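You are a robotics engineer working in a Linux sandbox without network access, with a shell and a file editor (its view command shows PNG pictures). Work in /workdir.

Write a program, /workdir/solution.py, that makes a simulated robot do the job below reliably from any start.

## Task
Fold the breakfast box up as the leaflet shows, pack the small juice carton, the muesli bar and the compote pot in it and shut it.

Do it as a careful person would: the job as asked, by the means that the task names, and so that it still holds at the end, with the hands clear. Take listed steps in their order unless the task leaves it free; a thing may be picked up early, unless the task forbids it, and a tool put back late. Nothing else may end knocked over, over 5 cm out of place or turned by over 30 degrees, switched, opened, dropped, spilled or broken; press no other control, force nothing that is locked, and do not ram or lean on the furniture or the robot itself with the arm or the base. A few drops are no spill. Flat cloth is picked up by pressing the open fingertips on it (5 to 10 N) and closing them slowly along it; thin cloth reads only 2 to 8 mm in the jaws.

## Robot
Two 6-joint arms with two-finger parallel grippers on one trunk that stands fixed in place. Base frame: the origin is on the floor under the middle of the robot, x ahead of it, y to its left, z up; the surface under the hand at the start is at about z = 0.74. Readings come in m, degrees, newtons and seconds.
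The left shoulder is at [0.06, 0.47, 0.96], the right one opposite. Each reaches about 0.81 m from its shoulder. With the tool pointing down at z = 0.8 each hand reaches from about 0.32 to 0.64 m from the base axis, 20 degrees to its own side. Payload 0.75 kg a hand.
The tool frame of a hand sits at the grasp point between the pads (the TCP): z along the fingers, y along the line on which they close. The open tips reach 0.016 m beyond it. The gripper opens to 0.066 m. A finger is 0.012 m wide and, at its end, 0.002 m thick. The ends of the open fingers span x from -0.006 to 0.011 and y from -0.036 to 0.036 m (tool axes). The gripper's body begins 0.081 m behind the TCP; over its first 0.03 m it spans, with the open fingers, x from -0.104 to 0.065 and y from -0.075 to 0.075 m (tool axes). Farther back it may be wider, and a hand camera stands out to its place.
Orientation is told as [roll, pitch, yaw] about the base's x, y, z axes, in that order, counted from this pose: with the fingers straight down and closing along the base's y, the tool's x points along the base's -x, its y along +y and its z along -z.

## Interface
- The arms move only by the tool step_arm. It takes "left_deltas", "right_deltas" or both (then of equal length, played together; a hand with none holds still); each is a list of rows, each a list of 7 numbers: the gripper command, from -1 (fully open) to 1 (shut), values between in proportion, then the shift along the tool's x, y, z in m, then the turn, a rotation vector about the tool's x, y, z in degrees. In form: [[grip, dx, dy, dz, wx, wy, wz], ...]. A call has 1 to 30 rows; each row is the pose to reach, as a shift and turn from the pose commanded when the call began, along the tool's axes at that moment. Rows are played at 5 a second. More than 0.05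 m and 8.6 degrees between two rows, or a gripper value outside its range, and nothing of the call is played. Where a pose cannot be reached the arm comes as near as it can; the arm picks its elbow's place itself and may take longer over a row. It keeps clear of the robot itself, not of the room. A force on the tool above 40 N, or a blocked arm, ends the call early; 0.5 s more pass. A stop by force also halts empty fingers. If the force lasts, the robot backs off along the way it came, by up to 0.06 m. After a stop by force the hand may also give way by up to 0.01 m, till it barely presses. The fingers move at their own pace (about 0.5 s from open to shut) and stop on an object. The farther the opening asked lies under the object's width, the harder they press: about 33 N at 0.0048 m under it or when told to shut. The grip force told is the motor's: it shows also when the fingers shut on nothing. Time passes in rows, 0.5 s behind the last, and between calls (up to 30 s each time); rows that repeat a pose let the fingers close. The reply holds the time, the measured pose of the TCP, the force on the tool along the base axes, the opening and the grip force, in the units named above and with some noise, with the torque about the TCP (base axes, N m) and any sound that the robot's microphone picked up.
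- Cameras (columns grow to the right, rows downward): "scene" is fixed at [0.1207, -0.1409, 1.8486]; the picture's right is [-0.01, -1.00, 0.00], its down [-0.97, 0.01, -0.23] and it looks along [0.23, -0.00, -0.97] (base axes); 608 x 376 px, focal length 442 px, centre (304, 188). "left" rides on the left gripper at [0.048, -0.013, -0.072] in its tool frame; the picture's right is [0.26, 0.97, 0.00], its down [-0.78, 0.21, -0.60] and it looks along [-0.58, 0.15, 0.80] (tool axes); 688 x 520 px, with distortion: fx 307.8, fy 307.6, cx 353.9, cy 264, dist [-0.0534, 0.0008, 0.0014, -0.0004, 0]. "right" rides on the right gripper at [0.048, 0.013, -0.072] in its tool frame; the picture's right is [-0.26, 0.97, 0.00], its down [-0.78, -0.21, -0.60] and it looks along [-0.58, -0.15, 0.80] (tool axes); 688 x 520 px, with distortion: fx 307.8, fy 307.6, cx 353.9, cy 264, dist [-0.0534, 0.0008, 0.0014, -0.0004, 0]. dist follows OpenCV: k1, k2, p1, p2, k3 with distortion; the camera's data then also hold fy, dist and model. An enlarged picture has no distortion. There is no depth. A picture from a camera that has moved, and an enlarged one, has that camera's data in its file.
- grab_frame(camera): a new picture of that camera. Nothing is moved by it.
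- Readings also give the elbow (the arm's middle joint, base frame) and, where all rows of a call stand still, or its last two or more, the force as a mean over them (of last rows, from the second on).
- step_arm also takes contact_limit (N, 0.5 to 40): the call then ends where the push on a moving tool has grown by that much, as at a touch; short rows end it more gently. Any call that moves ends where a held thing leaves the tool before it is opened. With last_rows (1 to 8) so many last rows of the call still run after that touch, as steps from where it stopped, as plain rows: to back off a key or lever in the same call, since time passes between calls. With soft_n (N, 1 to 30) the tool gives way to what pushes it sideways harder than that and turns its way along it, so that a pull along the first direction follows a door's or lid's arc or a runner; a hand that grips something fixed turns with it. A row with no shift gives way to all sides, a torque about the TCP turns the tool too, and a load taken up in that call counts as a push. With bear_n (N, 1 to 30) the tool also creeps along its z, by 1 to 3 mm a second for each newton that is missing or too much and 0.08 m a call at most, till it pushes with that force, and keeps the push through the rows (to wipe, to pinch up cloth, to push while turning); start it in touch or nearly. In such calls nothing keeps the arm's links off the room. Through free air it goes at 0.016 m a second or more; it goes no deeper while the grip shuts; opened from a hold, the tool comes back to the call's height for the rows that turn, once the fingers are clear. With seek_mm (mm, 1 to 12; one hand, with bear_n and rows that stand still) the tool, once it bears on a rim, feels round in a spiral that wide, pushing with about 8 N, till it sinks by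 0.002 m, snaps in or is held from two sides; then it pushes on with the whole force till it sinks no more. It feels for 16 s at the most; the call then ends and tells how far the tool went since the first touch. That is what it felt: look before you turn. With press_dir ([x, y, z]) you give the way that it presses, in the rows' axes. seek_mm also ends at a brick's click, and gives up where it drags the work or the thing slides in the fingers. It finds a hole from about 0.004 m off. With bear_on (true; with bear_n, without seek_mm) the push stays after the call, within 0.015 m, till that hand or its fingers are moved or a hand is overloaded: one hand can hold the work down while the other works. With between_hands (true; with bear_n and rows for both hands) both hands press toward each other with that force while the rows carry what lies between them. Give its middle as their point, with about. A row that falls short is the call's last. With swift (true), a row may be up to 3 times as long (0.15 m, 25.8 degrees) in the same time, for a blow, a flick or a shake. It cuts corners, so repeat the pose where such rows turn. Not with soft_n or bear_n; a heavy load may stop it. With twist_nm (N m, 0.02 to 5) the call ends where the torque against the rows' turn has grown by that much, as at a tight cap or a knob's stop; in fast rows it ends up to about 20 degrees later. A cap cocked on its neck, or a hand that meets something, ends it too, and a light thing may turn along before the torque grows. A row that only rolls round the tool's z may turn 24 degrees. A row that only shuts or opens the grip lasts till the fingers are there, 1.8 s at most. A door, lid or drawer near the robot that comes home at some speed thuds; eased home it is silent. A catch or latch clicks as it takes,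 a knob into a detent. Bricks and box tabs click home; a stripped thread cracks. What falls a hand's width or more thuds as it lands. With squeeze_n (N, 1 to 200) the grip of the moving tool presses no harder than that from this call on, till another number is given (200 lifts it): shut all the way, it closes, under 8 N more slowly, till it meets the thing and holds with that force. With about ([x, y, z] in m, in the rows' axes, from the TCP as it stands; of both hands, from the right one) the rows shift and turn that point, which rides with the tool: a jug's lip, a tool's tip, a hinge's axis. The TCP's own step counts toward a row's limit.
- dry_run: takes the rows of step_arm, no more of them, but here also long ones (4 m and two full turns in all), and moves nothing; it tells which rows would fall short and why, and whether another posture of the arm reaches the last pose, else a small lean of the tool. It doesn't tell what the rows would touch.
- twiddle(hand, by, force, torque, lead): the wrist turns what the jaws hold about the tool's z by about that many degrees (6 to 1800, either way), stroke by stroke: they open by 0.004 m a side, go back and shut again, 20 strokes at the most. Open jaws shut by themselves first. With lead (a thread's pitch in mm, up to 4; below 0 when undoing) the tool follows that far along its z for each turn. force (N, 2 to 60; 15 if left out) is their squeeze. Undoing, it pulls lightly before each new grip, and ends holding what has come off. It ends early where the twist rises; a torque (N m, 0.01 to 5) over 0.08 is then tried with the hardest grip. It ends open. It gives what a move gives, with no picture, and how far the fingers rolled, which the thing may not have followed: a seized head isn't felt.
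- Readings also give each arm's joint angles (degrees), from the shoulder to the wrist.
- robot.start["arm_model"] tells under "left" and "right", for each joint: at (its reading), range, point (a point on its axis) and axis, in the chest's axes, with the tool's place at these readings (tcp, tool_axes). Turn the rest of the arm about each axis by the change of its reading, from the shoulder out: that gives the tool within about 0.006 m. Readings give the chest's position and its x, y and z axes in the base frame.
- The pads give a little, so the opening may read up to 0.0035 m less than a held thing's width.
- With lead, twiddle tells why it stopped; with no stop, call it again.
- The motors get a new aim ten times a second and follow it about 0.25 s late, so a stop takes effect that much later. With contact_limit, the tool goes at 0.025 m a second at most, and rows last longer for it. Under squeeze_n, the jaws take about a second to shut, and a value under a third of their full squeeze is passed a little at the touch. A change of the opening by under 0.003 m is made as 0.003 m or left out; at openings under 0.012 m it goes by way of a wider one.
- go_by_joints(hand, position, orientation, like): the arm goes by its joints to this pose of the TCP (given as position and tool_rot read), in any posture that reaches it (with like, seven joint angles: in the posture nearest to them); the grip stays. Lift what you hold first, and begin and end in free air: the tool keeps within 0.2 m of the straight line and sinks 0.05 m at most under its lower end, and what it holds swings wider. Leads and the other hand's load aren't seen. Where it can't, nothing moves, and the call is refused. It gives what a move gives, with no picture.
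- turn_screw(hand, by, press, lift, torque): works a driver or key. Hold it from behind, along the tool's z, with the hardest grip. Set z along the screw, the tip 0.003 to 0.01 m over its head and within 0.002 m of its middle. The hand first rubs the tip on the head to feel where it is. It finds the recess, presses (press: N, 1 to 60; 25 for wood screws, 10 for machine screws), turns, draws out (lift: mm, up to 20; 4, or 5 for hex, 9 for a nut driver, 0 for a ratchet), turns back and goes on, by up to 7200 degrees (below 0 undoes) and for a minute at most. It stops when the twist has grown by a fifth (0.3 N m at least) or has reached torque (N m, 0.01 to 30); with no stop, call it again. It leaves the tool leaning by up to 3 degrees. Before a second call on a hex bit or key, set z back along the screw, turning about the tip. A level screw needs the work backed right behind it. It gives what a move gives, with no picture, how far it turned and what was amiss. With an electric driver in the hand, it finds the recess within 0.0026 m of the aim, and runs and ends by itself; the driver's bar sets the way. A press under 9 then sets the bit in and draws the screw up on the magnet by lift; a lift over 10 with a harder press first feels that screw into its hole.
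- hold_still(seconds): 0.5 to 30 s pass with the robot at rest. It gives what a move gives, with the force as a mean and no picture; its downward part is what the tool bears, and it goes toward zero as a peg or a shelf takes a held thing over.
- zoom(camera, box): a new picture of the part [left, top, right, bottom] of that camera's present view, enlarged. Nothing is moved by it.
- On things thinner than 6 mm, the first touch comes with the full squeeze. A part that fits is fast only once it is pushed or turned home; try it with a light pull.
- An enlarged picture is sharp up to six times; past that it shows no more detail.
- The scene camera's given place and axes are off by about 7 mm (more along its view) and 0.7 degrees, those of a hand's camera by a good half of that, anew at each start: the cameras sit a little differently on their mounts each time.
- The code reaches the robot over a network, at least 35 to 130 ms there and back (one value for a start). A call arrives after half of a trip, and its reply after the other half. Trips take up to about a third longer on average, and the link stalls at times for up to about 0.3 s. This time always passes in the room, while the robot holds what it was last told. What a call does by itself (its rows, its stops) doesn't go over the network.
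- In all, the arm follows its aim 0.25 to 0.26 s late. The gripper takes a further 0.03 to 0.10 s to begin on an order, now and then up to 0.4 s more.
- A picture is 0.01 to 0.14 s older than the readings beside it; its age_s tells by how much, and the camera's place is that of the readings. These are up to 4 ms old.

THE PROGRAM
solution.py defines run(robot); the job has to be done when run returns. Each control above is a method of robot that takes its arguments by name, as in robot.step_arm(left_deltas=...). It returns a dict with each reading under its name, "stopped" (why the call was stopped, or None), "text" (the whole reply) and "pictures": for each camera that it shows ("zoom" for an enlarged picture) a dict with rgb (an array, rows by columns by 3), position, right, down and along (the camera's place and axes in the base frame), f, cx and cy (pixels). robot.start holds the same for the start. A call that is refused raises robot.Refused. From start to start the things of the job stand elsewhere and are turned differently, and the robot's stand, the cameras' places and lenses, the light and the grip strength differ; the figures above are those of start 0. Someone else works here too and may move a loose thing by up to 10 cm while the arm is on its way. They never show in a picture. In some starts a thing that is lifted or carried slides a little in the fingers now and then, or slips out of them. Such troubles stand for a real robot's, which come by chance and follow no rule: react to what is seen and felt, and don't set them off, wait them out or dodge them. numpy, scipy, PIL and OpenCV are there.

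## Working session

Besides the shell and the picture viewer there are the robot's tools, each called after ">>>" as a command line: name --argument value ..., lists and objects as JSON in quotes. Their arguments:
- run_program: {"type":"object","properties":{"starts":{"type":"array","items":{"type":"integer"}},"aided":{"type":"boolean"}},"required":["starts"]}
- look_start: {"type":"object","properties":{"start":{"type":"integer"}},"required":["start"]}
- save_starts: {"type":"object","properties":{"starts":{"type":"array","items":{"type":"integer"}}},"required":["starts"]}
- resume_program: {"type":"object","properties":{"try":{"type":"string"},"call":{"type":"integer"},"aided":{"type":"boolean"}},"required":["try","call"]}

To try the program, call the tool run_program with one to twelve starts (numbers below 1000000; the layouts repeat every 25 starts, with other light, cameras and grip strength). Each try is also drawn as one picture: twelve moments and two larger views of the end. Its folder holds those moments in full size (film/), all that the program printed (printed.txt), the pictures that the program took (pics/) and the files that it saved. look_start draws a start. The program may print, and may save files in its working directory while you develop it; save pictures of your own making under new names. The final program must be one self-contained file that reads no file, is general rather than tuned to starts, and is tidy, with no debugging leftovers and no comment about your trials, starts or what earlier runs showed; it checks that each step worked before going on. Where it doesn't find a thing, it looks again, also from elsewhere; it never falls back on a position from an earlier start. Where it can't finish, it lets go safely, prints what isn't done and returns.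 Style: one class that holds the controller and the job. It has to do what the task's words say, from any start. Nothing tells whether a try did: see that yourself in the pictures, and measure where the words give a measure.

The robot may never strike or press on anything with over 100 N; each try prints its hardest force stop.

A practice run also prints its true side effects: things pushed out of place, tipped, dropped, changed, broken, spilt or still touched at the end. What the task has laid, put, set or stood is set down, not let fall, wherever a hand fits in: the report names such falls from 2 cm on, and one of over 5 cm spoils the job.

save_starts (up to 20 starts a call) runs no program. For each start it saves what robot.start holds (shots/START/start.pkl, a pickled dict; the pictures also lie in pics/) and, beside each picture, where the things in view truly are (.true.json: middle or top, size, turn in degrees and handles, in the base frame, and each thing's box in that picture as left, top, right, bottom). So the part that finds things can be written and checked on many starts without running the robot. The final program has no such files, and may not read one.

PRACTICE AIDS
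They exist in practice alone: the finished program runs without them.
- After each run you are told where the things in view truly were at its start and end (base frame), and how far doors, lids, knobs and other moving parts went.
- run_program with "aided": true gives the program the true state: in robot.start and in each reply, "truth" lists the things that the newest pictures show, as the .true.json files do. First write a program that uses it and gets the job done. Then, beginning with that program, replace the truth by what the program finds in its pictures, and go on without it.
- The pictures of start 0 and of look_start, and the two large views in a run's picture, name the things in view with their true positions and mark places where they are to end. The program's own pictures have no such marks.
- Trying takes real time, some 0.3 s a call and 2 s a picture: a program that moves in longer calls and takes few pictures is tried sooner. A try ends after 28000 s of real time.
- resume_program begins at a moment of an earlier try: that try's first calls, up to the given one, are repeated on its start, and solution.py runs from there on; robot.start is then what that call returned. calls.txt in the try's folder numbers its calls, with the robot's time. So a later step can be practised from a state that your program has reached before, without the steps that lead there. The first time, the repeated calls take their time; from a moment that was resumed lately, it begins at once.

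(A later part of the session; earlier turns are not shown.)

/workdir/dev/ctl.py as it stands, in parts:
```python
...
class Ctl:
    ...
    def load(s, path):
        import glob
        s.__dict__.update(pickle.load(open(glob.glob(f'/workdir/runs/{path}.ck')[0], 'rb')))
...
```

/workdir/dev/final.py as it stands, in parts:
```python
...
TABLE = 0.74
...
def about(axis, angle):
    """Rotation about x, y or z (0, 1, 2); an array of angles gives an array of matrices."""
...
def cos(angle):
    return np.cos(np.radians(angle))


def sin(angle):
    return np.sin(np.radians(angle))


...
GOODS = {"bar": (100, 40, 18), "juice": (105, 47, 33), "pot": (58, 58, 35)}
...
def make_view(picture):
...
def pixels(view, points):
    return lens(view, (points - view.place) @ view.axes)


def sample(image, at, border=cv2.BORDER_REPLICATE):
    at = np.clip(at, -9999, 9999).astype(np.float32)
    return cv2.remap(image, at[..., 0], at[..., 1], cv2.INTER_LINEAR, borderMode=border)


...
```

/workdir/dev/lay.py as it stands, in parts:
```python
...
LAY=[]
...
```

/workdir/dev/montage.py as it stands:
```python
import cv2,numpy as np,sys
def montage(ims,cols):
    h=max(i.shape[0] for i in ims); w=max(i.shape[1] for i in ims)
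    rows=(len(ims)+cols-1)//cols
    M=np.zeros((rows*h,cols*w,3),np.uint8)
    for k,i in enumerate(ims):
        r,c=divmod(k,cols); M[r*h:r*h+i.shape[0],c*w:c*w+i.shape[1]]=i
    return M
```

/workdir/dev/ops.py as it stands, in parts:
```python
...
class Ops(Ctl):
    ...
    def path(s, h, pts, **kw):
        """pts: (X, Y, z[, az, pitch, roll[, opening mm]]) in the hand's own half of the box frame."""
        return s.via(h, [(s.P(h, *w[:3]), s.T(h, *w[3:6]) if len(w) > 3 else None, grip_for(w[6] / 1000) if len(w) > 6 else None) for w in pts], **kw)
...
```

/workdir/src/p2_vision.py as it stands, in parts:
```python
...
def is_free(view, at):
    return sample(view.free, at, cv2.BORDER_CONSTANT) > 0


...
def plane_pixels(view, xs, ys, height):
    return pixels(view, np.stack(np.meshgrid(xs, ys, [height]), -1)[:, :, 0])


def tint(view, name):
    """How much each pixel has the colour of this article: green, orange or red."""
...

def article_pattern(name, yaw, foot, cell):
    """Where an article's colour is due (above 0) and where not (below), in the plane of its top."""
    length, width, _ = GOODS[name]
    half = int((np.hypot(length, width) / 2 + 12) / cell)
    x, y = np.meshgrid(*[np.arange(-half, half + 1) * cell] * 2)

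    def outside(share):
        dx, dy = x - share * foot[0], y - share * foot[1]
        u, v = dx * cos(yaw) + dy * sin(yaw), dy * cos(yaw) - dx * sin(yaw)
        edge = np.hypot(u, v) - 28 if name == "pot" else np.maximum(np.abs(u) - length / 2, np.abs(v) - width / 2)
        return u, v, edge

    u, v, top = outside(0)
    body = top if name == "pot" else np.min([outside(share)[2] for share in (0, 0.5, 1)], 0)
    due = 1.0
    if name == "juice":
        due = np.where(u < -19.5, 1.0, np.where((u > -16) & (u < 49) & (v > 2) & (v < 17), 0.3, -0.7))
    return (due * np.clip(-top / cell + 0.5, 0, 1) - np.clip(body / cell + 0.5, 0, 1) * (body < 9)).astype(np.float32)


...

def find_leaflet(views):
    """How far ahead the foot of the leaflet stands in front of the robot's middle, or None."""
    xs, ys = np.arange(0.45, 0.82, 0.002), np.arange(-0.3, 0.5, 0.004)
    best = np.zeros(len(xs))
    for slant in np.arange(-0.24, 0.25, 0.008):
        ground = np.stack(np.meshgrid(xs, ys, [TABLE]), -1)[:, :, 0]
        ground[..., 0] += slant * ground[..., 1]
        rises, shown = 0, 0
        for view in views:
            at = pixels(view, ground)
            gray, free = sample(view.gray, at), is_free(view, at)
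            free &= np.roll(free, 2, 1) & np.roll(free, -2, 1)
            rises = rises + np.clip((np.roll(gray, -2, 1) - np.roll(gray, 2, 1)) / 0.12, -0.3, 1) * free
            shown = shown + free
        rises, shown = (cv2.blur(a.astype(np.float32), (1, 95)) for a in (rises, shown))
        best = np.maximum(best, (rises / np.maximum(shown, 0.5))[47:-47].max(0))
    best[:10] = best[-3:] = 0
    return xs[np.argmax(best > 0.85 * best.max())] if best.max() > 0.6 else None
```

```bash
cd /workdir; cat dev/geo.py; cat dev/lay.py; cat dev/v1.py; cat dev/mk.sh dev/last.sh dev/fake.py; sed -n 55,100p dev/base.py
```

```text
"""Clearance checks and a plain renderer (dev only)."""
from vis import *
from scipy.spatial import ConvexHull, cKDTree
TIP = np.array([0.003, 0.0, 0.016])
def _box(x0, x1, y0, y1, s0, s1): return np.array([[x, y, 16 - s] for x in (x0, x1) for y in (y0, y1) for s in (s0, s1)]) / 1000
def hand_parts(width):
    P = {}
    for s, n in ((1, 'f+'), (-1, 'f-')):
        rings = [(0, -3, 8.5, 2), (54, -29, 17.5, 24), (68, -37, 25, 25), (92, -28, 24, 25)]
        for a, b, t in ((0, 1, ''), (1, 3, 'b')):
            P[n + t] = np.array([[x, s * (width * 500 + y), 16 - z] for z, x0, x1, th in rings[a:b + 1] for x in (x0, x1) for y in (0, th)]) / 1000
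    P['rail'] = _box(-20, 20, -75, 75, 92, 120); P['cam'] = _box(25, 65, -26, 26, 88, 115); P['d405'] = _box(-104, -55, -22, 22, 100, 145)
    P['mount'] = _box(-60, -20, -15, 15, 115, 150); P['body'] = _box(-30, 30, -35, 35, 120, 215)
    return P
def surface(V, step=0.005):
    H = ConvexHull(V); out = []
    for t in H.simplices:
        a, b, c = V[t]; n = int(max(np.linalg.norm(a - b), np.linalg.norm(a - c), np.linalg.norm(b - c)) / step) + 1
        u, v = np.meshgrid(np.linspace(0, 1, n + 1), np.linspace(0, 1, n + 1)); m = u + v <= 1.0001
        out.append(a + u[m, None] * (b - a) + v[m, None] * (c - a))
    out = np.vstack(out); return out[np.unique(np.round(out / step * 2), axis=0, return_index=True)[1]]
_cache = {}
def cloud(width):
    k = round(width, 3)
    if k not in _cache: _cache[k] = {n: surface(V, 0.003 if n[0] == 'f' else 0.006) for n, V in hand_parts(width).items()}
    return _cache[k]
def poly_dist(q, poly):
    a = poly[:, :2]; b = np.roll(a, -1, 0); e = b - a; d = q[:, None, :2] - a
    t = np.clip((d * e).sum(2) / (e * e).sum(1), 0, 1); r = np.linalg.norm(d - t[..., None] * e, axis=2).min(1)
    cr = e[:, 0] * d[..., 1] - e[:, 1] * d[..., 0]; r[(cr >= 0).all(1) | (cr <= 0).all(1)] = 0
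    return np.hypot(r, q[:, 2]) - T / 2
def clear(C, B, ang, hands, lim=12):
    """hands: {h: (tip, R, width)} -> {text: mm}"""
    F = panel_frames(ang); out = {}; W = {}
    for h, (tip, R, w) in hands.items():
        W[h] = []
        for n, P in cloud(w).items():
            P = (P - TIP) @ R.T + tip; W[h].append(P); nm = h[0] + '.' + n
            if n not in ('f+', 'f-'): out[nm + '|table'] = P[:, 2].min() - 0.74
            out[nm + '|plate'] = np.hypot(np.maximum(P[:, 0] - 0.172, 0), np.maximum(np.abs(P[:, 2] - 0.815) - 0.02, 0)).min()
            out[nm + '|leaf'] = (0.56 + 0.4 * (P[:, 2] - 0.74) - P[:, 0]).min()
            Pb = (P - C) @ B
            for pn, (Rp, tp) in F.items():
                q = (Pb - tp) @ Rp
                if np.abs(q[:, 2]).min() < 0.02: out[nm + '|' + pn] = poly_dist(q[np.abs(q[:, 2]) < 0.02], PANELS[pn][3]).min()
        q = ik(h, tip - R @ TIP, R)
        if q is None: out[h + ' REACH'] = -1
        elif (q < QLIM[:, 0] + 5).any() or (q > QLIM[:, 1] - 5).any() or q[2] < 15 or abs(q[4]) < 10: out[h + ' LIM ' + str(q.round())] = -1
    if len(W) == 2: out['hands'] = cKDTree(np.vstack(W['left'])).query(np.vstack(W['right'])[::3])[0].min() - 0.02
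    return {k: round(v * 1000) for k, v in out.items() if v * 1000 < lim}
def render(C, B, ang, hands, az=-60, el=25, size=(420, 330), scale=750, extra=(), text=''):
    """Orthographic z-buffer view; az: where the eye is, in the box frame (-90 = robot)."""
    a, e = np.radians([az, el]); back = B @ [np.cos(a) * np.cos(e), np.sin(a) * np.cos(e), np.sin(e)]; right = B @ [-np.sin(a), np.cos(a), 0]; up = np.cross(back, right)
    M = np.array([right, -up, back]); O = C + [0, 0, 0.08]; faces = []
    for n, (Rp, tp) in panel_frames(ang).items(): faces.append(((PANELS[n][3] @ Rp.T + tp) @ B.T + C, (150, 200, 225)))
    solids = [(V, (120, 120, 120)) for V in extra]
    for h, (tip, R, w) in hands.items(): solids += [((V - TIP) @ R.T + tip, (230, 140, 90) if h == 'left' else (110, 110, 230)) for V in hand_parts(w).values()]
    for V, col in solids: faces += [(V[t], col) for t in ConvexHull(V).simplices]
    im = np.full((size[1], size[0], 3), 60, np.uint8); zb = np.full(size[::-1], -9.0); ids = np.zeros(size[::-1]); yy, xx = np.mgrid[:size[1], :size[0]]
    for i, (V, col) in enumerate(faces):
        Q = (V - O) @ M.T * scale + [size[0] / 2, size[1] / 2, 0]; n = np.cross(Q - Q.mean(0), np.roll(Q, -1, 0) - Q.mean(0)).sum(0); n /= np.linalg.norm(n) + 1e-12
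        if abs(n[2]) < 1e-3: continue
        m = np.zeros(size[::-1], np.uint8); cv2.fillPoly(m, [(Q[:, :2] * 16).round().astype(np.int32)], 1, shift=4)
        z = np.clip((n @ Q[0] - n[0] * xx - n[1] * yy) / n[2], Q[:, 2].min(), Q[:, 2].max()) / scale; m = (m > 0) & (z > zb); zb[m] = z[m]; ids[m] = i + 1 if i < 17 else 0
        im[m] = np.array(col) * (0.45 + 0.55 * abs(n @ [0.3, -0.6, 0.74]))
    im[(ids != np.roll(ids, 1, 0)) | (ids != np.roll(ids, 1, 1))] = 0
    cv2.putText(im, text, (3, 14), 0, 0.45, (0, 255, 255), 1); return im
def tool(h, B, az, pitch, roll=0):
    """The tool comes from its own side (az > 0: from the front) at this elevation; roll 0: camera on top, 90: camera to the back."""
    R = Rz(-az) @ Ry(-pitch) @ np.array([[0, 0, -1], [0, 1, 0], [1, 0, 0.]]) @ Rz(roll)
    if h == 'left': R = np.diag([-1, 1, 1.]) @ R @ np.diag([1, -1, 1.])
    return B @ R
import json,glob,sys; sys.path.insert(0,'/workdir/dev')
from vis import *
from montage import montage
LAY=[]
for k in range(25):
    T_={}
    for f in glob.glob(f'/workdir/shots/{k}/pics/*.true.json'):
        d=json.load(open(f)); d=d['things'] if isinstance(d,dict) else d
        for t in d: T_[t['name']]=t
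    LAY.append(T_)
if __name__=='__main__':
    ims=[]
    for k,T_ in enumerate(LAY):
        im=np.full((230,360,3),70,np.uint8); px=lambda P:np.c_[180-np.array(P)[:,1]*300,255-np.array(P)[:,0]*300].round().astype(np.int32)
        b=T_['breakfast box']
        for n in PANELS: cv2.fillPoly(im,[px(PANELS[n][3]@Rz(b['yaw']).T+b['centre'])],(170,200,210))
        for n,c in (('small juice carton',(0,140,255)),('muesli bar',(0,200,0)),('compote pot',(0,0,255)),('leaflet',(255,200,100))):
            t=T_.get(n)
            if not t: continue
            V=np.array([[-1,-1,0],[1,-1,0],[1,1,0],[-1,1,0]])*np.array(t['size'])/2
            if 'pot' in n: cv2.circle(im,tuple(px([t['centre']])[0]),9,c,-1)
            else: cv2.fillPoly(im,[px(V@Rz(t['yaw']).T+t['centre'])],c)
        for y in (-.47,.47): cv2.circle(im,tuple(px([[.06,y]])[0]),177,(120,120,120),1)
        cv2.line(im,*map(tuple,px([[.172,-1],[.172,1]])),(0,0,0),1); cv2.putText(im,str(k),(3,14),0,0.5,(0,255,255),1); im[:,0]=0; im[0]=0; ims.append(im)
        t=T_.get('leaflet'); print(k,t and (t['centre'][:2],t['yaw']),end='; ')
    cv2.imwrite('/workdir/dev/a.png',montage(ims,5))
import sys,pickle,time; sys.path.insert(0,'/workdir/dev')
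from lay import LAY
from final import *
N={'bar':'muesli bar','juice':'small juice carton','pot':'compote pot'}
for k in range(25):
    d=pickle.load(open(f'/workdir/shots/{k}/start.pkl','rb')); v=make_view(d['pictures']['scene']); t=time.time()
    P=[np.array(list(product((-0.2,0.172),(-0.6,0.6),(0.795,0.835))))]
    for h in HANDS:
        q=np.array(d[h+'_joint angles'])[[0,1,3,4,5,6]]; p,R,e,w=arm(h,q); P+=list(hand_pieces(66)@R.T+p+R@TIP)
        c=np.array(list(product((-.04,.04),repeat=3))); P+=[np.r_[a+c,b+c] for a,b in ((shoulder(h),e),(e,w))]
    hide(v,P,4); s=np.zeros(19); s[:3]=330,-30,-90
    s=search_place([v],s,np.ones(17,bool),200,60); lee=np.r_[30,30,10,np.full(16,0.01)]; s,u,sh=refine_box([v],s,s,lee); b=LAY[k]['breakfast box']
    print(k,(s[:3]-np.r_[np.array(b['centre'][:2])*1000,b['yaw']]).round(),round(sh,2),f'{time.time()-t:.1f}s',end=' '); t=time.time()
    for n in GOODS:
        f=find_article(v,n,(0.2,-0.7),(0.82,0.6),3); T=LAY[k][N[n]]; print(n,((f.place-T['centre'][:2])*1000).round(),round(wrap(f.yaw-T['yaw'])) if n!='pot' else '',f'{f.score:.2f}',end=' ')
    print(np.round(find_leaflet([v]) or 0,3),f'{time.time()-t:.1f}s')
cat /workdir/src/p*.py > /workdir/dev/final.py
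cat $(ls -d /workdir/runs/* | sort | tail -1)/printed.txt
"""Dry run of solution.py against a perfect fake robot (checks reach, guards)."""
import sys; sys.path.insert(0,'/workdir/dev'); sys.path.insert(0,'/workdir')
import ops, ctl, numpy as np, os
os.chdir('/tmp')
def call(s,name,**kw):
    s.calls+=1
    if name=='step_arm':
        s.rows=getattr(s,'rows',0)+len(kw.get('left_deltas',kw.get('right_deltas')))+3
    return dict(s.last,stopped=None,text='',truth=[])
ops.Ops.call=call; ops.Ops.q_read=lambda s,h:s.goal[h]; ops.Ops.see=ops.Ops.locate=lambda s:None; ops.Ops.state=lambda s,*a:None; ops.Ops.save=lambda s,t:print('save',t,'sim s',s.rows/5)
import solution
class R: start={}
solution.run(R())
    return np.c_[c['f'] * x + c['cx'], c.get('fy', c['f']) * y + c['cy']]
def zoom_at(robot, c, name, P, half):
    u, v = project(c, P)[0]; H, W = c['rgb'].shape[:2]
    hw, hh = half, half * H / W
    u = np.clip(u, hw, W - hw); v = np.clip(v, hh, H - hh)
    return robot.zoom(camera=name, box=[int(u - hw), int(v - hh), int(u + hw), int(v + hh)])

L1, L2, L3 = 0.3059, 0.300, 0.1998
SIDE = {'left': -1.0, 'right': 1.0}
CT = np.array([[0, 0, 1.0], [0, 1, 0], [-1, 0, 0]])
QLIM = np.array([[-175, 175], [-104, 70], [2, 178], [-175, 175], [-105, 126], [-175, 175.]])
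def Rx(a): a = np.radians(a); c, s = np.cos(a), np.sin(a); return np.array([[1, 0, 0], [0, c, -s], [0, s, c]])
def Ry(a): a = np.radians(a); c, s = np.cos(a), np.sin(a); return np.array([[c, 0, s], [0, 1, 0], [-s, 0, c]])
def Rz(a): a = np.radians(a); c, s = np.cos(a), np.sin(a); return np.array([[c, -s, 0], [s, c, 0], [0, 0, 1]])
def shoulder(h): return np.array([0.06, -0.47 * SIDE[h], 0.96])
def fk(h, q, full=False):
    s = SIDE[h]; A = Rz(s * q[0])
    e = shoulder(h) + A @ Ry(q[1] + 11.31) @ [0, 0, L1]
    B = A @ Ry(q[1] + q[2] - 90); w = e + B[:, 0] * L2
    R = B @ Rx(s * q[3]) @ Ry(q[4]) @ Rx(s * q[5]) @ CT
    return (w + R[:, 2] * L3, R, e, w) if full else (w + R[:, 2] * L3, R)
def ik(h, p, R, near=None):
    s = SIDE[h]; w = p - R[:, 2] * L3 - shoulder(h)
    phi = np.degrees(np.arctan2(w[1], w[0])); r = np.hypot(w[0], w[1]); d = np.hypot(r, w[2])
    if d > L1 + L2 - 1e-4 or d < 0.05: return None
    up = np.degrees(np.arctan2(w[2], r))
    a1 = np.degrees(np.arccos((L1 ** 2 + d * d - L2 ** 2) / (2 * L1 * d))); a2 = np.degrees(np.arccos((L2 ** 2 + d * d - L1 ** 2) / (2 * L2 * d)))
    q2 = 90 - up - a1 - 11.31; b = a2 - up
    M = (Rz(phi) @ Ry(b)).T @ R @ CT.T
    q5 = np.degrees(np.arccos(np.clip(M[0, 0], -1, 1))); q4 = np.degrees(np.arctan2(M[1, 0], -M[2, 0])); q6 = np.degrees(np.arctan2(M[0, 1], M[0, 2]))
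    wrap = lambda a: (a + 180) % 360 - 180
    sols = [np.array([s * phi, q2, b - q2 + 90, s * wrap(q4 + k), g * q5, s * wrap(q6 + k)]) for k, g in ((0, 1), (180, -1))]
    if near is None: return sols[0]
    return min(sols, key=lambda q: np.abs(q - near).sum())
def q6(a): return np.array([a[0], a[1], a[3], a[4], a[5], a[6]])
def frame(z, y):
    z = np.array(z, float); z /= np.linalg.norm(z); y = np.array(y, float); y -= z * (y @ z); y /= np.linalg.norm(y)
    return np.c_[np.cross(y, z), y, z]
def angles(r):
    return {t['name'][14:].replace('left ', 'L').replace('right ', 'R'): round(t['now']) for t in r.get('truth', []) if 'now' in t and abs(t['now']) > 0.5}
def thing(r, name):
    return next((t for t in r['truth'] if t['name'] == name), None)
def jac(h, q, tip=np.zeros(3)):
    p, R, e, w = fk(h, q, True); s = SIDE[h]; S = shoulder(h); A = Rz(s * q[0]); B = A @ Ry(q[1] + q[2] - 90); p = p + R @ tip
    ax = [np.array([0, 0, s]), A[:, 1], A[:, 1], s * B[:, 0], (B @ Rx(s * q[3]))[:, 1], s * R[:, 2]]
    return np.array([np.r_[np.cross(a, p - c), a] for a, c in zip(ax, [S, S, e, w, w, w])]).T
```

```bash
cd /workdir; cat solution.py; echo ------; cat runs/059_start14/solution.py; echo -----; cat runs/055_start14/solution.py; echo ------; cat runs/053_start14/solution.py; echo -----; cat runs/043_start14/solution.py; echo ----; cat runs/041_start14/solution.py
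```

```text
import sys; sys.path.insert(0,'/workdir/dev')
from ops import *
def run(robot):
    t0=time.time(); s=Ops(robot); s.load('059*/I'); h,g='right','left'; s.only=('back','lid','tuck','wing'); s.said=[]
    s.go(h,(150,-58,110,0,62,0,30),(20,-58.5,80),(5,-58.5,44)); s.move(h,s.P(h,5,-58.5,44),g=1,hold=3,squeeze_n=200)
    s.C=s.C+[0.045,0,0]; s.go(h,(5,-58.5,44),step=0.008); s.let_go(h,0.02); s.go(h,(170,-60,110)); s.locate()
    s.shut(h,g); s.only=(); s.see(); print(s.A()); print(time.time()-t0)
------
import sys; sys.path.insert(0,'/workdir/dev')
from ops import *
def run(robot):
    t0=time.time(); s=Ops(robot); s.load('055*/G'); h,g='right','left'; s.only=('back','lid','tuck','wing'); s.said=[]; L=-34
    s.grab_lid(g); s.turn_lid(g,-20,-40,-60,-68); s.call("hold_still",seconds=2); s.state("rev"); s.turn_lid(g,-60,-45,L)
    s.let_go(h); s.go(h,(200,-40,120)); s.tuck(h,L,135); s.wing(h,L)
    s.wing(g,L,[s.by_lid(g,L,72,45,15,30),s.by_lid(g,L,72,45,15,30),s.by_lid(g,L,168,59,15,30)])
    s.play({h:s.wing_off(h,L)}); s.state('Roff'); s.pin(h); s.play({g:s.wing_off(g,L)}); s.state('Loff'); s.rise(h)
    s.play({k:s.via(k,[(s.P(k,230,0,120),s.T(k,0,45,0))]) for k in HANDS}); s.locate(); s.save('H')
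    def where(n): t=s.truth[n]; print(n,s.toB(np.array(t['centre'])).round(),t['yaw'],t['tilt'])
    w=s.pick(g,'muesli bar',4); s.put(g,35,31,12,0,20,w); s.call('grab_frame',camera='scene'); where('muesli bar')
    w=s.pick(h,'small juice carton',18); s.put(h,-35,-24,25,0,-15,w); s.call('grab_frame',camera='scene'); where('small juice carton')
    w=s.pick(h,'compote pot',22); s.put(h,52,0,24,0,0,w); s.call('grab_frame',camera='scene'); where('compote pot'); s.locate(); s.save('I')
    s.shut(h,g); s.only=(); s.locate(); print(time.time()-t0)
-----
import sys; sys.path.insert(0,'/workdir/dev')
from ops import *
def run(robot):
    t0=time.time(); s=Ops(robot); s.load('053*/F2'); h,g='left','right'; s.only=('back','Lin','Lout','Ltop')
    s.raise_side(h); s.iron(h); ok=s.roll_side(h); s.move(h,*s.fork(h,112,-30,80,90,21,30)); s.go(h,(200,-40,110))
    if not ok: return
    s.C=np.array([0.34,0,0.74]); s.B=Rz(-90); s.move(g,s.P(g,40,-58.5,33),s.T(g,0,62,0),step=0.01); s.only=(); s.locate(); s.save('G')
    h,g='right','left'; s.only=('back','lid','tuck','wing')
    s.grab_lid(g); s.let_go(h); s.go(h,(200,-40,120)); s.tuck(h); s.wing(h)
    s.let_go(g,0.04,0.115); s.wing(g); s.wing_off(h); s.pin(h)
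    s.play({g:s.via(g,[s.wing_at(g,176,34,0,l) for l in (-20,-40,-55,-70)],step=0.01)}); s.state('rev'); s.play({g:s.via(g,[s.wing_at(g,176,34,0,l) for l in (-55,-42)],step=0.01)}); s.wing_off(g,-42)
    s.go(h,(100,-35,80),(200,-40,110)); s.only=(); s.locate(); s.save('H'); print(time.time()-t0)
------
import sys; sys.path.insert(0,'/workdir/dev')
from ops import *
def run(robot):
    t0=time.time(); s=Ops(robot); s.load('049*/F'); h,g='right','left'
    s.go(h,(200,-40,110),(300,-40,110)); s.let_go(g); s.go(g,(200,-40,120)); h,g=g,h
    s.only=('back','front','L'); s.locate()
    s.pry(h,s.P(h,226,-25,0),s.V(h,1,0,0),top=36,Rv=s.T(h,0,90,90)); s.play({h:s.swing(h,*s.fork(h,262,-20,40,42,0))}); s.locate(); s.grab_front(g); s.focus(h); s.save("F2"); s.only=('back','Lin','Lout','Ltop')
    s.raise_side(h); s.iron(h); ok=s.roll_side(h); s.move(h,*s.fork(h,112,-30,80,90,21,30)); s.go(h,(200,-40,110)); s.only=(); s.locate(); s.save('G'); print(ok,time.time()-t0)
-----
import sys; sys.path.insert(0,'/workdir/dev')
from ops import *
def run(robot):
    t0=time.time(); s=Ops(robot); s.load('041*/C'); s.go('left',(220,-10,90))
    for h,g in (('left','right'),('right','left')):
        s.grab_front(g)
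        if h=='left':
            p,R=s.aim(g); C,B=np.array([0.38,0,0.74]),Rz(-90); s.move(g,C+B@s.B.T@(p-s.C),B@s.B.T@R,step=0.01,ang=3); s.C,s.B=C,B; s.locate()
        s.only=('back','front',h[0].upper())
        s.ear(h,1); s.ear(h,-1) if h=='right' else s.ear(h,-1,155,20)
        s.go(h,(230,-20,90))
        if h=='left': s.let_go(g); s.go(g,(200,-40,120))
    s.locate(); s.save('D'); assert s.known['Rbear']>75
    s.pry(h,s.P(h,226,-10,0),s.V(h,1,0,0),top=36,Rv=s.T(h,0,90,90))
    s.raise_side(h); s.erect(h,s.T(h,0,20,90)); s.save('E')
    s.roll_side(h); s.rise(h,0.07); s.state('up',[h]); s.save('F'); print(time.time()-t0)
----
import sys; sys.path.insert(0,'/workdir/dev')
from ops import *
def run(robot):
    s=Ops(robot); s.load('039*/B'); h='right'; s.locate()
    s.pry(h,s.P(h,158.3,-82,0),s.V(h,1,0,0),top=40); s.locate()
    s.wall('front',(0.39,0.0),-90); s.rise('left'); s.locate(); s.save('C')
    for h,g in (('left','right'),('right','left')):
        s.grab_front(g); s.locate()
        if h=='left':
            p,R=s.aim(g); C,B=np.array([0.38,0,0.74]),Rz(-90); s.move(g,C+B@s.B.T@(p-s.C),B@s.B.T@R,step=0.01,ang=3); s.C,s.B=C,B; s.locate()
        s.only=('back','front',h[0].upper())
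        for sy in (-1,1): s.ear(h,sy)
        s.go(h,(230,0,110))
        if h=='left': s.let_go(g); s.go(g,(200,-40,120))
    s.locate(); s.save('D')
    s.pry(h,s.P(h,226,0,0),s.V(h,1,0,0),top=36,Rv=s.T(h,0,90,90))
    s.raise_side(h); s.locate(); s.save('E')
    s.roll_side(h); s.rise(h,0.07); s.state('up',[h]); s.save('F')
```

View /workdir/start0/pics/000_scene.png

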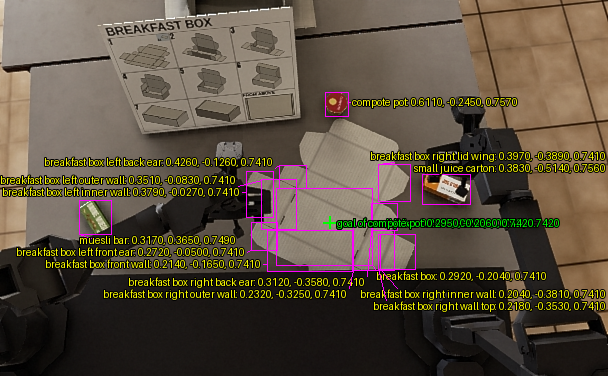

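```bash
cd /workdir; cat > dev/v2.py <<'EOF'
import sys,pickle,time; sys.path.insert(0,'/workdir/dev')
from lay import LAY
from final import *
from montage import montage
N={'bar':'muesli bar','juice':'small juice carton','pot':'compote pot'}
ims=[]
for k in range(25):
    d=pickle.load(open(f'/workdir/shots/{k}/start.pkl','rb')); v=make_view(d['pictures']['scene']); row=[]
    for n in GOODS:
        T=LAY[k][N[n]]; g=np.arange(-80,80,2)/1000; X,Y=np.meshgrid(g,-g); P=np.stack([X,Y,0*X],-1)@about(2,T['yaw']).T+[*T['centre'][:2],0.74+GOODS[n][2]/1000]
        row.append(sample(v.rgb,pixels(v,P)).astype(np.uint8)[...,::-1])
    im=np.ascontiguousarray(np.hstack(row)); cv2.putText(im,str(k),(2,12),0,0.4,(0,255,255),1); im[:,-2:]=0; im[-2:]=0; ims.append(im)
cv2.imwrite('/workdir/dev/a.png',cv2.resize(montage(ims,4),None,fx=1.4,fy=1.4))
EOF
python dev/v2.py
```

```text
(no output)
```

View /workdir/dev/a.png

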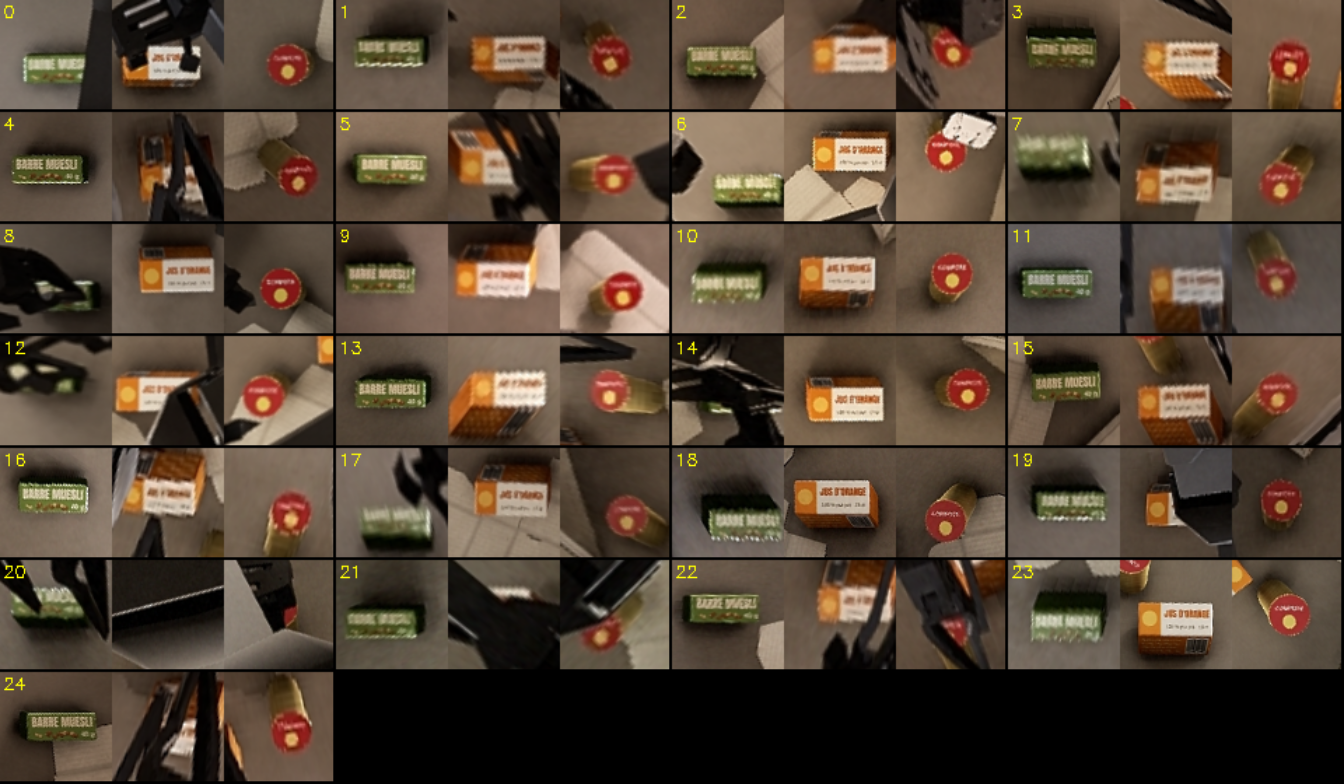

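```bash
cd /workdir; python - <<'EOF'
s=open('src/p2_vision.py').read()
a=s.index('def article_pattern'); b=s.index('def find_leaflet')
new='''def article_patterns(name, yaw, foot, cell):
    """In the plane of an article's top: where its colour is due (above 0) and where not, and the same for brightness."""
    length, width, _ = GOODS[name]
    half = int((np.hypot(length, width) / 2 + 14 + np.abs(foot).max()) / cell)
    x, y = np.meshgrid(*[np.arange(-half, half + 1) * cell] * 2)

    def outside(share):
        dx, dy = x - share * foot[0], y - share * foot[1]
        u, v = dx * cos(yaw) + dy * sin(yaw), dy * cos(yaw) - dx * sin(yaw)
        edge = np.hypot(u, v) - 28 if name == "pot" else np.maximum(np.abs(u) - length / 2, np.abs(v) - width / 2)
        return u, v, edge

    def spread(area):
        return (area / area.sum()).astype(np.float32)

    u, v, edge = outside(0)
    top = np.clip(0.5 - edge / cell, 0, 1)
    body = edge if name == "pot" else np.min([outside(share)[2] for share in np.linspace(0, 1, 5)], 0)
    around = spread(np.clip(body / cell + 0.5, 0, 1) * (body < 14))
    colour = spread(top) - 1.5 * around
    if name == "juice":
        white = top * (u > -19.5) * ((v < 1) | (v > 19))
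        colour = spread(top * (u < -19.5) + 0.4 * (1 - top) * (body < 0)) - 0.7 * spread(white) - around
    return colour, spread(top * (edge > -14)) - spread((1 - top) * (edge < 14)), spread(top)


def find_article(view, name, low, high, cell):
    """The best match for an article with its middle between these corners, on a grid of this many mm."""
    height, rim = GOODS[name][2], int(110 / cell)
    xs, ys = (np.arange(-rim, (b - a) * 1000 / cell + rim) * cell / 1000 + a for a, b in zip(low, high))
    at = plane_pixels(view, xs, ys, TABLE + height / 1000)
    free = is_free(view, at).astype(np.float32)
    colour, red = sample(tint(view, name), at) * free, sample(view.rgb[..., 0], at) * free
    bright = np.clip(red / (cv2.dilate(cv2.blur(red, (int(15 / cell),) * 2), np.ones((rim, rim))) + 1) * 2.5 - 1, 0, 1)
    if name != "juice":
        disc = cv2.getStructuringElement(cv2.MORPH_ELLIPSE, (int(24 / cell) | 1,) * 2)
        colour = cv2.morphologyEx(colour, cv2.MORPH_CLOSE, disc)

    def match(yaw, middle):
        foot = (view.place[:2] - middle) * height / (view.place[2] - TABLE)
        coloured, lit, top = article_patterns(name, yaw, foot, cell)
        scores = cv2.filter2D(colour, -1, coloured)
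        if name == "juice":
            scores *= 0.6 + 0.8 * cv2.filter2D(bright, -1, lit)
        _, score, _, (column, row) = cv2.minMaxLoc(scores[rim:-rim, rim:-rim])
        shown = (cv2.getRectSubPix(free, top.shape, (column + rim, row + rim)) * top).sum()
        return SimpleNamespace(place=np.array([xs[column + rim], ys[row + rim]]), yaw=yaw, score=score, shown=shown)

    best = match(0, np.add(low, high) / 2)
    if name != "pot":
        for turns in (np.arange(0, 360, 20), np.arange(0, 360, 15), np.arange(-9, 10, 3), (-1.5, 0, 1.5)):
            best = max([match(best.yaw + angle, best.place) for angle in turns], key=lambda found: found.score)
    return best


'''
open('src/p2_vision.py','w').write(s[:a]+new+s[b:])
EOF
sh dev/mk.sh; cd dev; python v1.py | sed 's/\[ */[/g; s/\. */ /g' | cut -d' ' -f1,7- | sed 's/  */ /g'
```

```text
0 96 1 7s bar [459 -195 ] -82 0 00 juice [-3 18 ] 30 0 31 pot [-6 13 ] 0 84 0 556 1 6s
1 93 1 7s bar [-1 -9 ] 2 0 73 juice [-4 -3 ] 2 0 84 pot [-7 0 ] 0 52 0 806 1 3s
2 95 1 6s bar [-4 12 ] -180 0 89 juice [95 -161 ] 29 0 16 pot [77 -443 ] 0 15 0 64 1 4s
3 94 1 7s bar [-10 13 ] -2 0 68 juice [-2 8 ] 3 0 59 pot [-3 3 ] 0 74 0 688 1 4s
4 96 1 5s bar [10 -7 ] 2 0 89 juice [332 -150 ] 110 0 15 pot [23 -19 ] 0 78 0 726 1 5s
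5 95 1 7s bar [-4 1 ] 0 0 93 juice [266 -235 ] 137 0 19 pot [66 -310 ] 0 34 0 588 1 4s
6 95 1 6s bar [-27 -32 ] 180 0 71 juice [-18 -15 ] 1 0 59 pot [-15 -23 ] 0 30 0 618 1 7s
7 92 1 7s bar [277 -688 ] -64 0 00 juice [9 21 ] 2 0 81 pot [13 23 ] 0 65 0 65 1 4s
8 89 1 6s bar [-53 -33 ] 166 0 13 juice [-10 10 ] 2 0 75 pot [13 -24 ] 0 08 0 522 1 7s
9 95 1 8s bar [-14 -14 ] -1 0 91 juice [-17 -12 ] 1 0 25 pot [-13 -12 ] 0 58 0 666 1 5s
10 96 1 8s bar [-2 5 ] -180 0 69 juice [-3 9 ] 0 0 87 pot [2 10 ] 0 89 0 658 1 3s
11 96 1 5s bar [-11 -4 ] 1 0 94 juice [236 50 ] 108 0 23 pot [-16 2 ] 0 67 0 648 1 5s
12 9 1 6s bar [-234 -972 ] 108 0 00 juice [24 -3 ] 0 0 42 pot [26 -5 ] 0 52 0 602 1 7s
13 96 1 5s bar [1 -1 ] 0 0 94 juice [2 -6 ] 0 0 73 pot [6 -8 ] 0 37 0 592 2 1s
14 92 1 6s bar [-259 -969 ] -88 0 00 juice [11 13 ] 0 0 80 pot [14 17 ] 0 81 0 544 2 0s
15 93 1 6s bar [-7 9 ] 0 0 88 juice [5 14 ] 1 0 82 pot [5 14 ] 0 72 0 63 1 4s
16 95 1 7s bar [-13 2 ] -2 0 88 juice [14 21 ] -105 0 43 pot [-15 0 ] 0 57 0 598 1 4s
17 9 1 5s bar [-21 -35 ] -10 0 50 juice [-11 -8 ] -3 0 61 pot [-18 -11 ] 0 74 0 614 1 1s
18 75 1 4s bar [12 20 ] 6 0 68 juice [5 16 ] 1 0 84 pot [11 23 ] 0 88 0 672 1 1s
19 93 1 6s bar [-5 10 ] 0 0 87 juice [223 -366 ] -12 0 03 pot [20 -9 ] 0 07 0 734 1 3s
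20 83 1 6s bar [-6 -6 ] -147 0 00 juice [-163 895 ] 151 0 00 pot [-401 -358 ] 0 00 0 68 1 3s
21 94 1 7s bar [14 -15 ] 0 0 79 juice [-43 -218 ] -44 0 24 pot [-205 -411 ] 0 14 0 674 1 7s
22 95 1 6s bar [7 12 ] -180 0 91 juice [354 -125 ] 86 0 24 pot [295 -414 ] 0 12 0 654 1 4s
23 91 1 6s bar [-5 5 ] 180 0 80 juice [-3 -2 ] -1 0 81 pot [-3 2 ] 0 89 0 596 1 2s
24 95 1 5s bar [7 -2 ] -179 0 93 juice [209 -224 ] -103 0 14 pot [16 -3 ] 0 79 0 624 1 5s
```

```bash
cd /workdir; cat runs/*/printed.txt | grep -h -E "STOPPED|SAID" | cut -c1-330 | sed 's/[0-9.-]\+/N/g' | sort | uniq -c | sort -rn | head -14; python - <<'EOF'
import pickle,numpy as np
for k in range(25):
    d=pickle.load(open(f'/workdir/shots/{k}/start.pkl','rb')); c=d['pictures']['scene']; print(np.round(c['position'],2).tolist(),round(c['f']),end='; ')
print(d.keys(), c.keys(), c['rgb'].shape)
EOF
grep -n "def panel_frames" -A14 dev/vis.py; grep -n "^T *=" dev/vis.py; grep -n "def rpy_to_R" -A3 dev/base.py
```

```text
     44 STOPPED stopped in row N (right hand): the force on the tool passed its limit at N N (the readings are from after the stop); the commanded pose is now the measured one
     14 SAID left joints allow a turn about the tool's z of: [N, N]
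      4 SAID right joints allow a turn about the tool's z of: [N, N]
      3 STOPPED stopped in row N (left hand): the force on the tool passed its limit at N N (the readings are from after the stop); the commanded pose is now the measured one
      3 SAID the left forearm leant on something, up to N N
      2 SAID stops so far: N, the hardest at N N
      2 SAID heard: click, click
      1 STOPPED stopped in row N (right hand): the held thing left the tool; the commanded pose is now the measured one
      1 STOPPED stopped in row N (right hand): the force on the tool changed by as much as was asked; the commanded pose now lies on the row's line, as far along as the tool got
      1 STOPPED stopped in row N (right hand): the arm was blocked; the commanded pose is now the measured one
      1 STOPPED stopped in row N (left hand): the force on the tool changed by as much as was asked; the commanded pose now lies on the row's line, as far along as the tool got
      1 SAID taken
[0.12, -0.14, 1.85] 442; [-0.42, 0.73, 2.29] 516; [0.19, 0.55, 1.63] 345; [0.19, 0.98, 1.51] 516; [0.09, 0.72, 1.46] 406; [0.21, 0.69, 1.52] 396; [-0.01, -0.72, 1.93] 516; [-0.07, -1.45, 1.83] 516; [0.1, -0.53, 1.66] 516; [0.07, 0.6, 1.92] 513; [0.2, -0.77, 1.69] 516; [0.16, 0.8, 1.49] 383; [-0.2, -0.68, 1.87] 516; [0.18, 0.84, 1.4] 468; [0.06, -0.68, 1.86] 516; [0.11, 0.57, 1.34] 456; [0.14, 0.73, 1.48] 404; [-0.01, -1.08, 1.57] 516; [0.18, -0.68, 1.34] 516; [-0.1, -0.49, 1.93] 516; [-0.05, -0.51, 1.53] 516; [-0.2, 1.18, 1.83] 516; [0.12, 1.02, 1.56] 516; [0.09, -0.82, 1.32] 512; [0.18, 0.7, 1.35] 423; dict_keys(['stopped', 'text', 'time', 'left_position', 'left_tool_rot', 'left_wrist_force', 'left_torque', 'left_width', 'left_grasp_force', 'left_joint angles', 'left_elbow', 'right_position', 'right_tool_rot',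 'right_wrist_force', 'right_torque', 'right_width', 'right_grasp_force', 'right_joint angles', 'right_elbow', 'chest position', 'chest axes', 'pictures', 'arm_model']) dict_keys(['position', 'right', 'down', 'along', 'f', 'cx', 'cy', 'age_s', 'rgb']) (376, 608, 3)
28:def panel_frames(ang):
29-    """Mid-plane frames (R, t) of the panels in the box frame."""
30-    F = {'floor': (np.eye(3), np.array([0, 0, T / 2]))}
31-    for n in NAMES[1:]:
32-        par, h, a, _ = PANELS[n]; Rp, tp = F[par]
33-        R = Rx(ang.get(n, 0) * a[0]) if a[0] else Ry(ang.get(n, 0) * a[1])
34-        F[n] = (Rp @ R, tp + Rp @ (h - R @ h))
35-    return F
36-
37-def flat_edges(step=0.005):
38-    """Points on the flat blank's top outline and slots, with normals from light to dark."""
39-    right = [(11, -117.3), (103.5, -117.3), None, (104.5, -115.5), (133, -113.5), (158.3, -99.5), (158.3, -65), None,
40-             (168.6, -56.6), (226, -54.2), (226, -44), None, (226, -18), (226, 18), None, (226, 44), (226, 54.2), (168.6, 56.6), None,
41-             (158.3, 65), (158.3, 99.5), (133, 113.5), (112, 115), None,
42-             (106, 120.5), (114, 124.5), (122.5, 131), (131, 140.5), (139, 152.5), (147.5, 167.5), (147.5, 209.3), (98, 227), None,
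5:T = 0.0016
6:def rpy_to_R(rpy): return Rot.from_euler('xyz', rpy, degrees=True).as_matrix() @ DOWN
7-def R_to_rpy(R): return Rot.from_matrix(R @ DOWN).as_euler('xyz', degrees=True)
8-def rv(v): return Rot.from_rotvec(v, degrees=True).as_matrix()
9-def logR(R): return Rot.from_matrix(R).as_rotvec(degrees=True)
```

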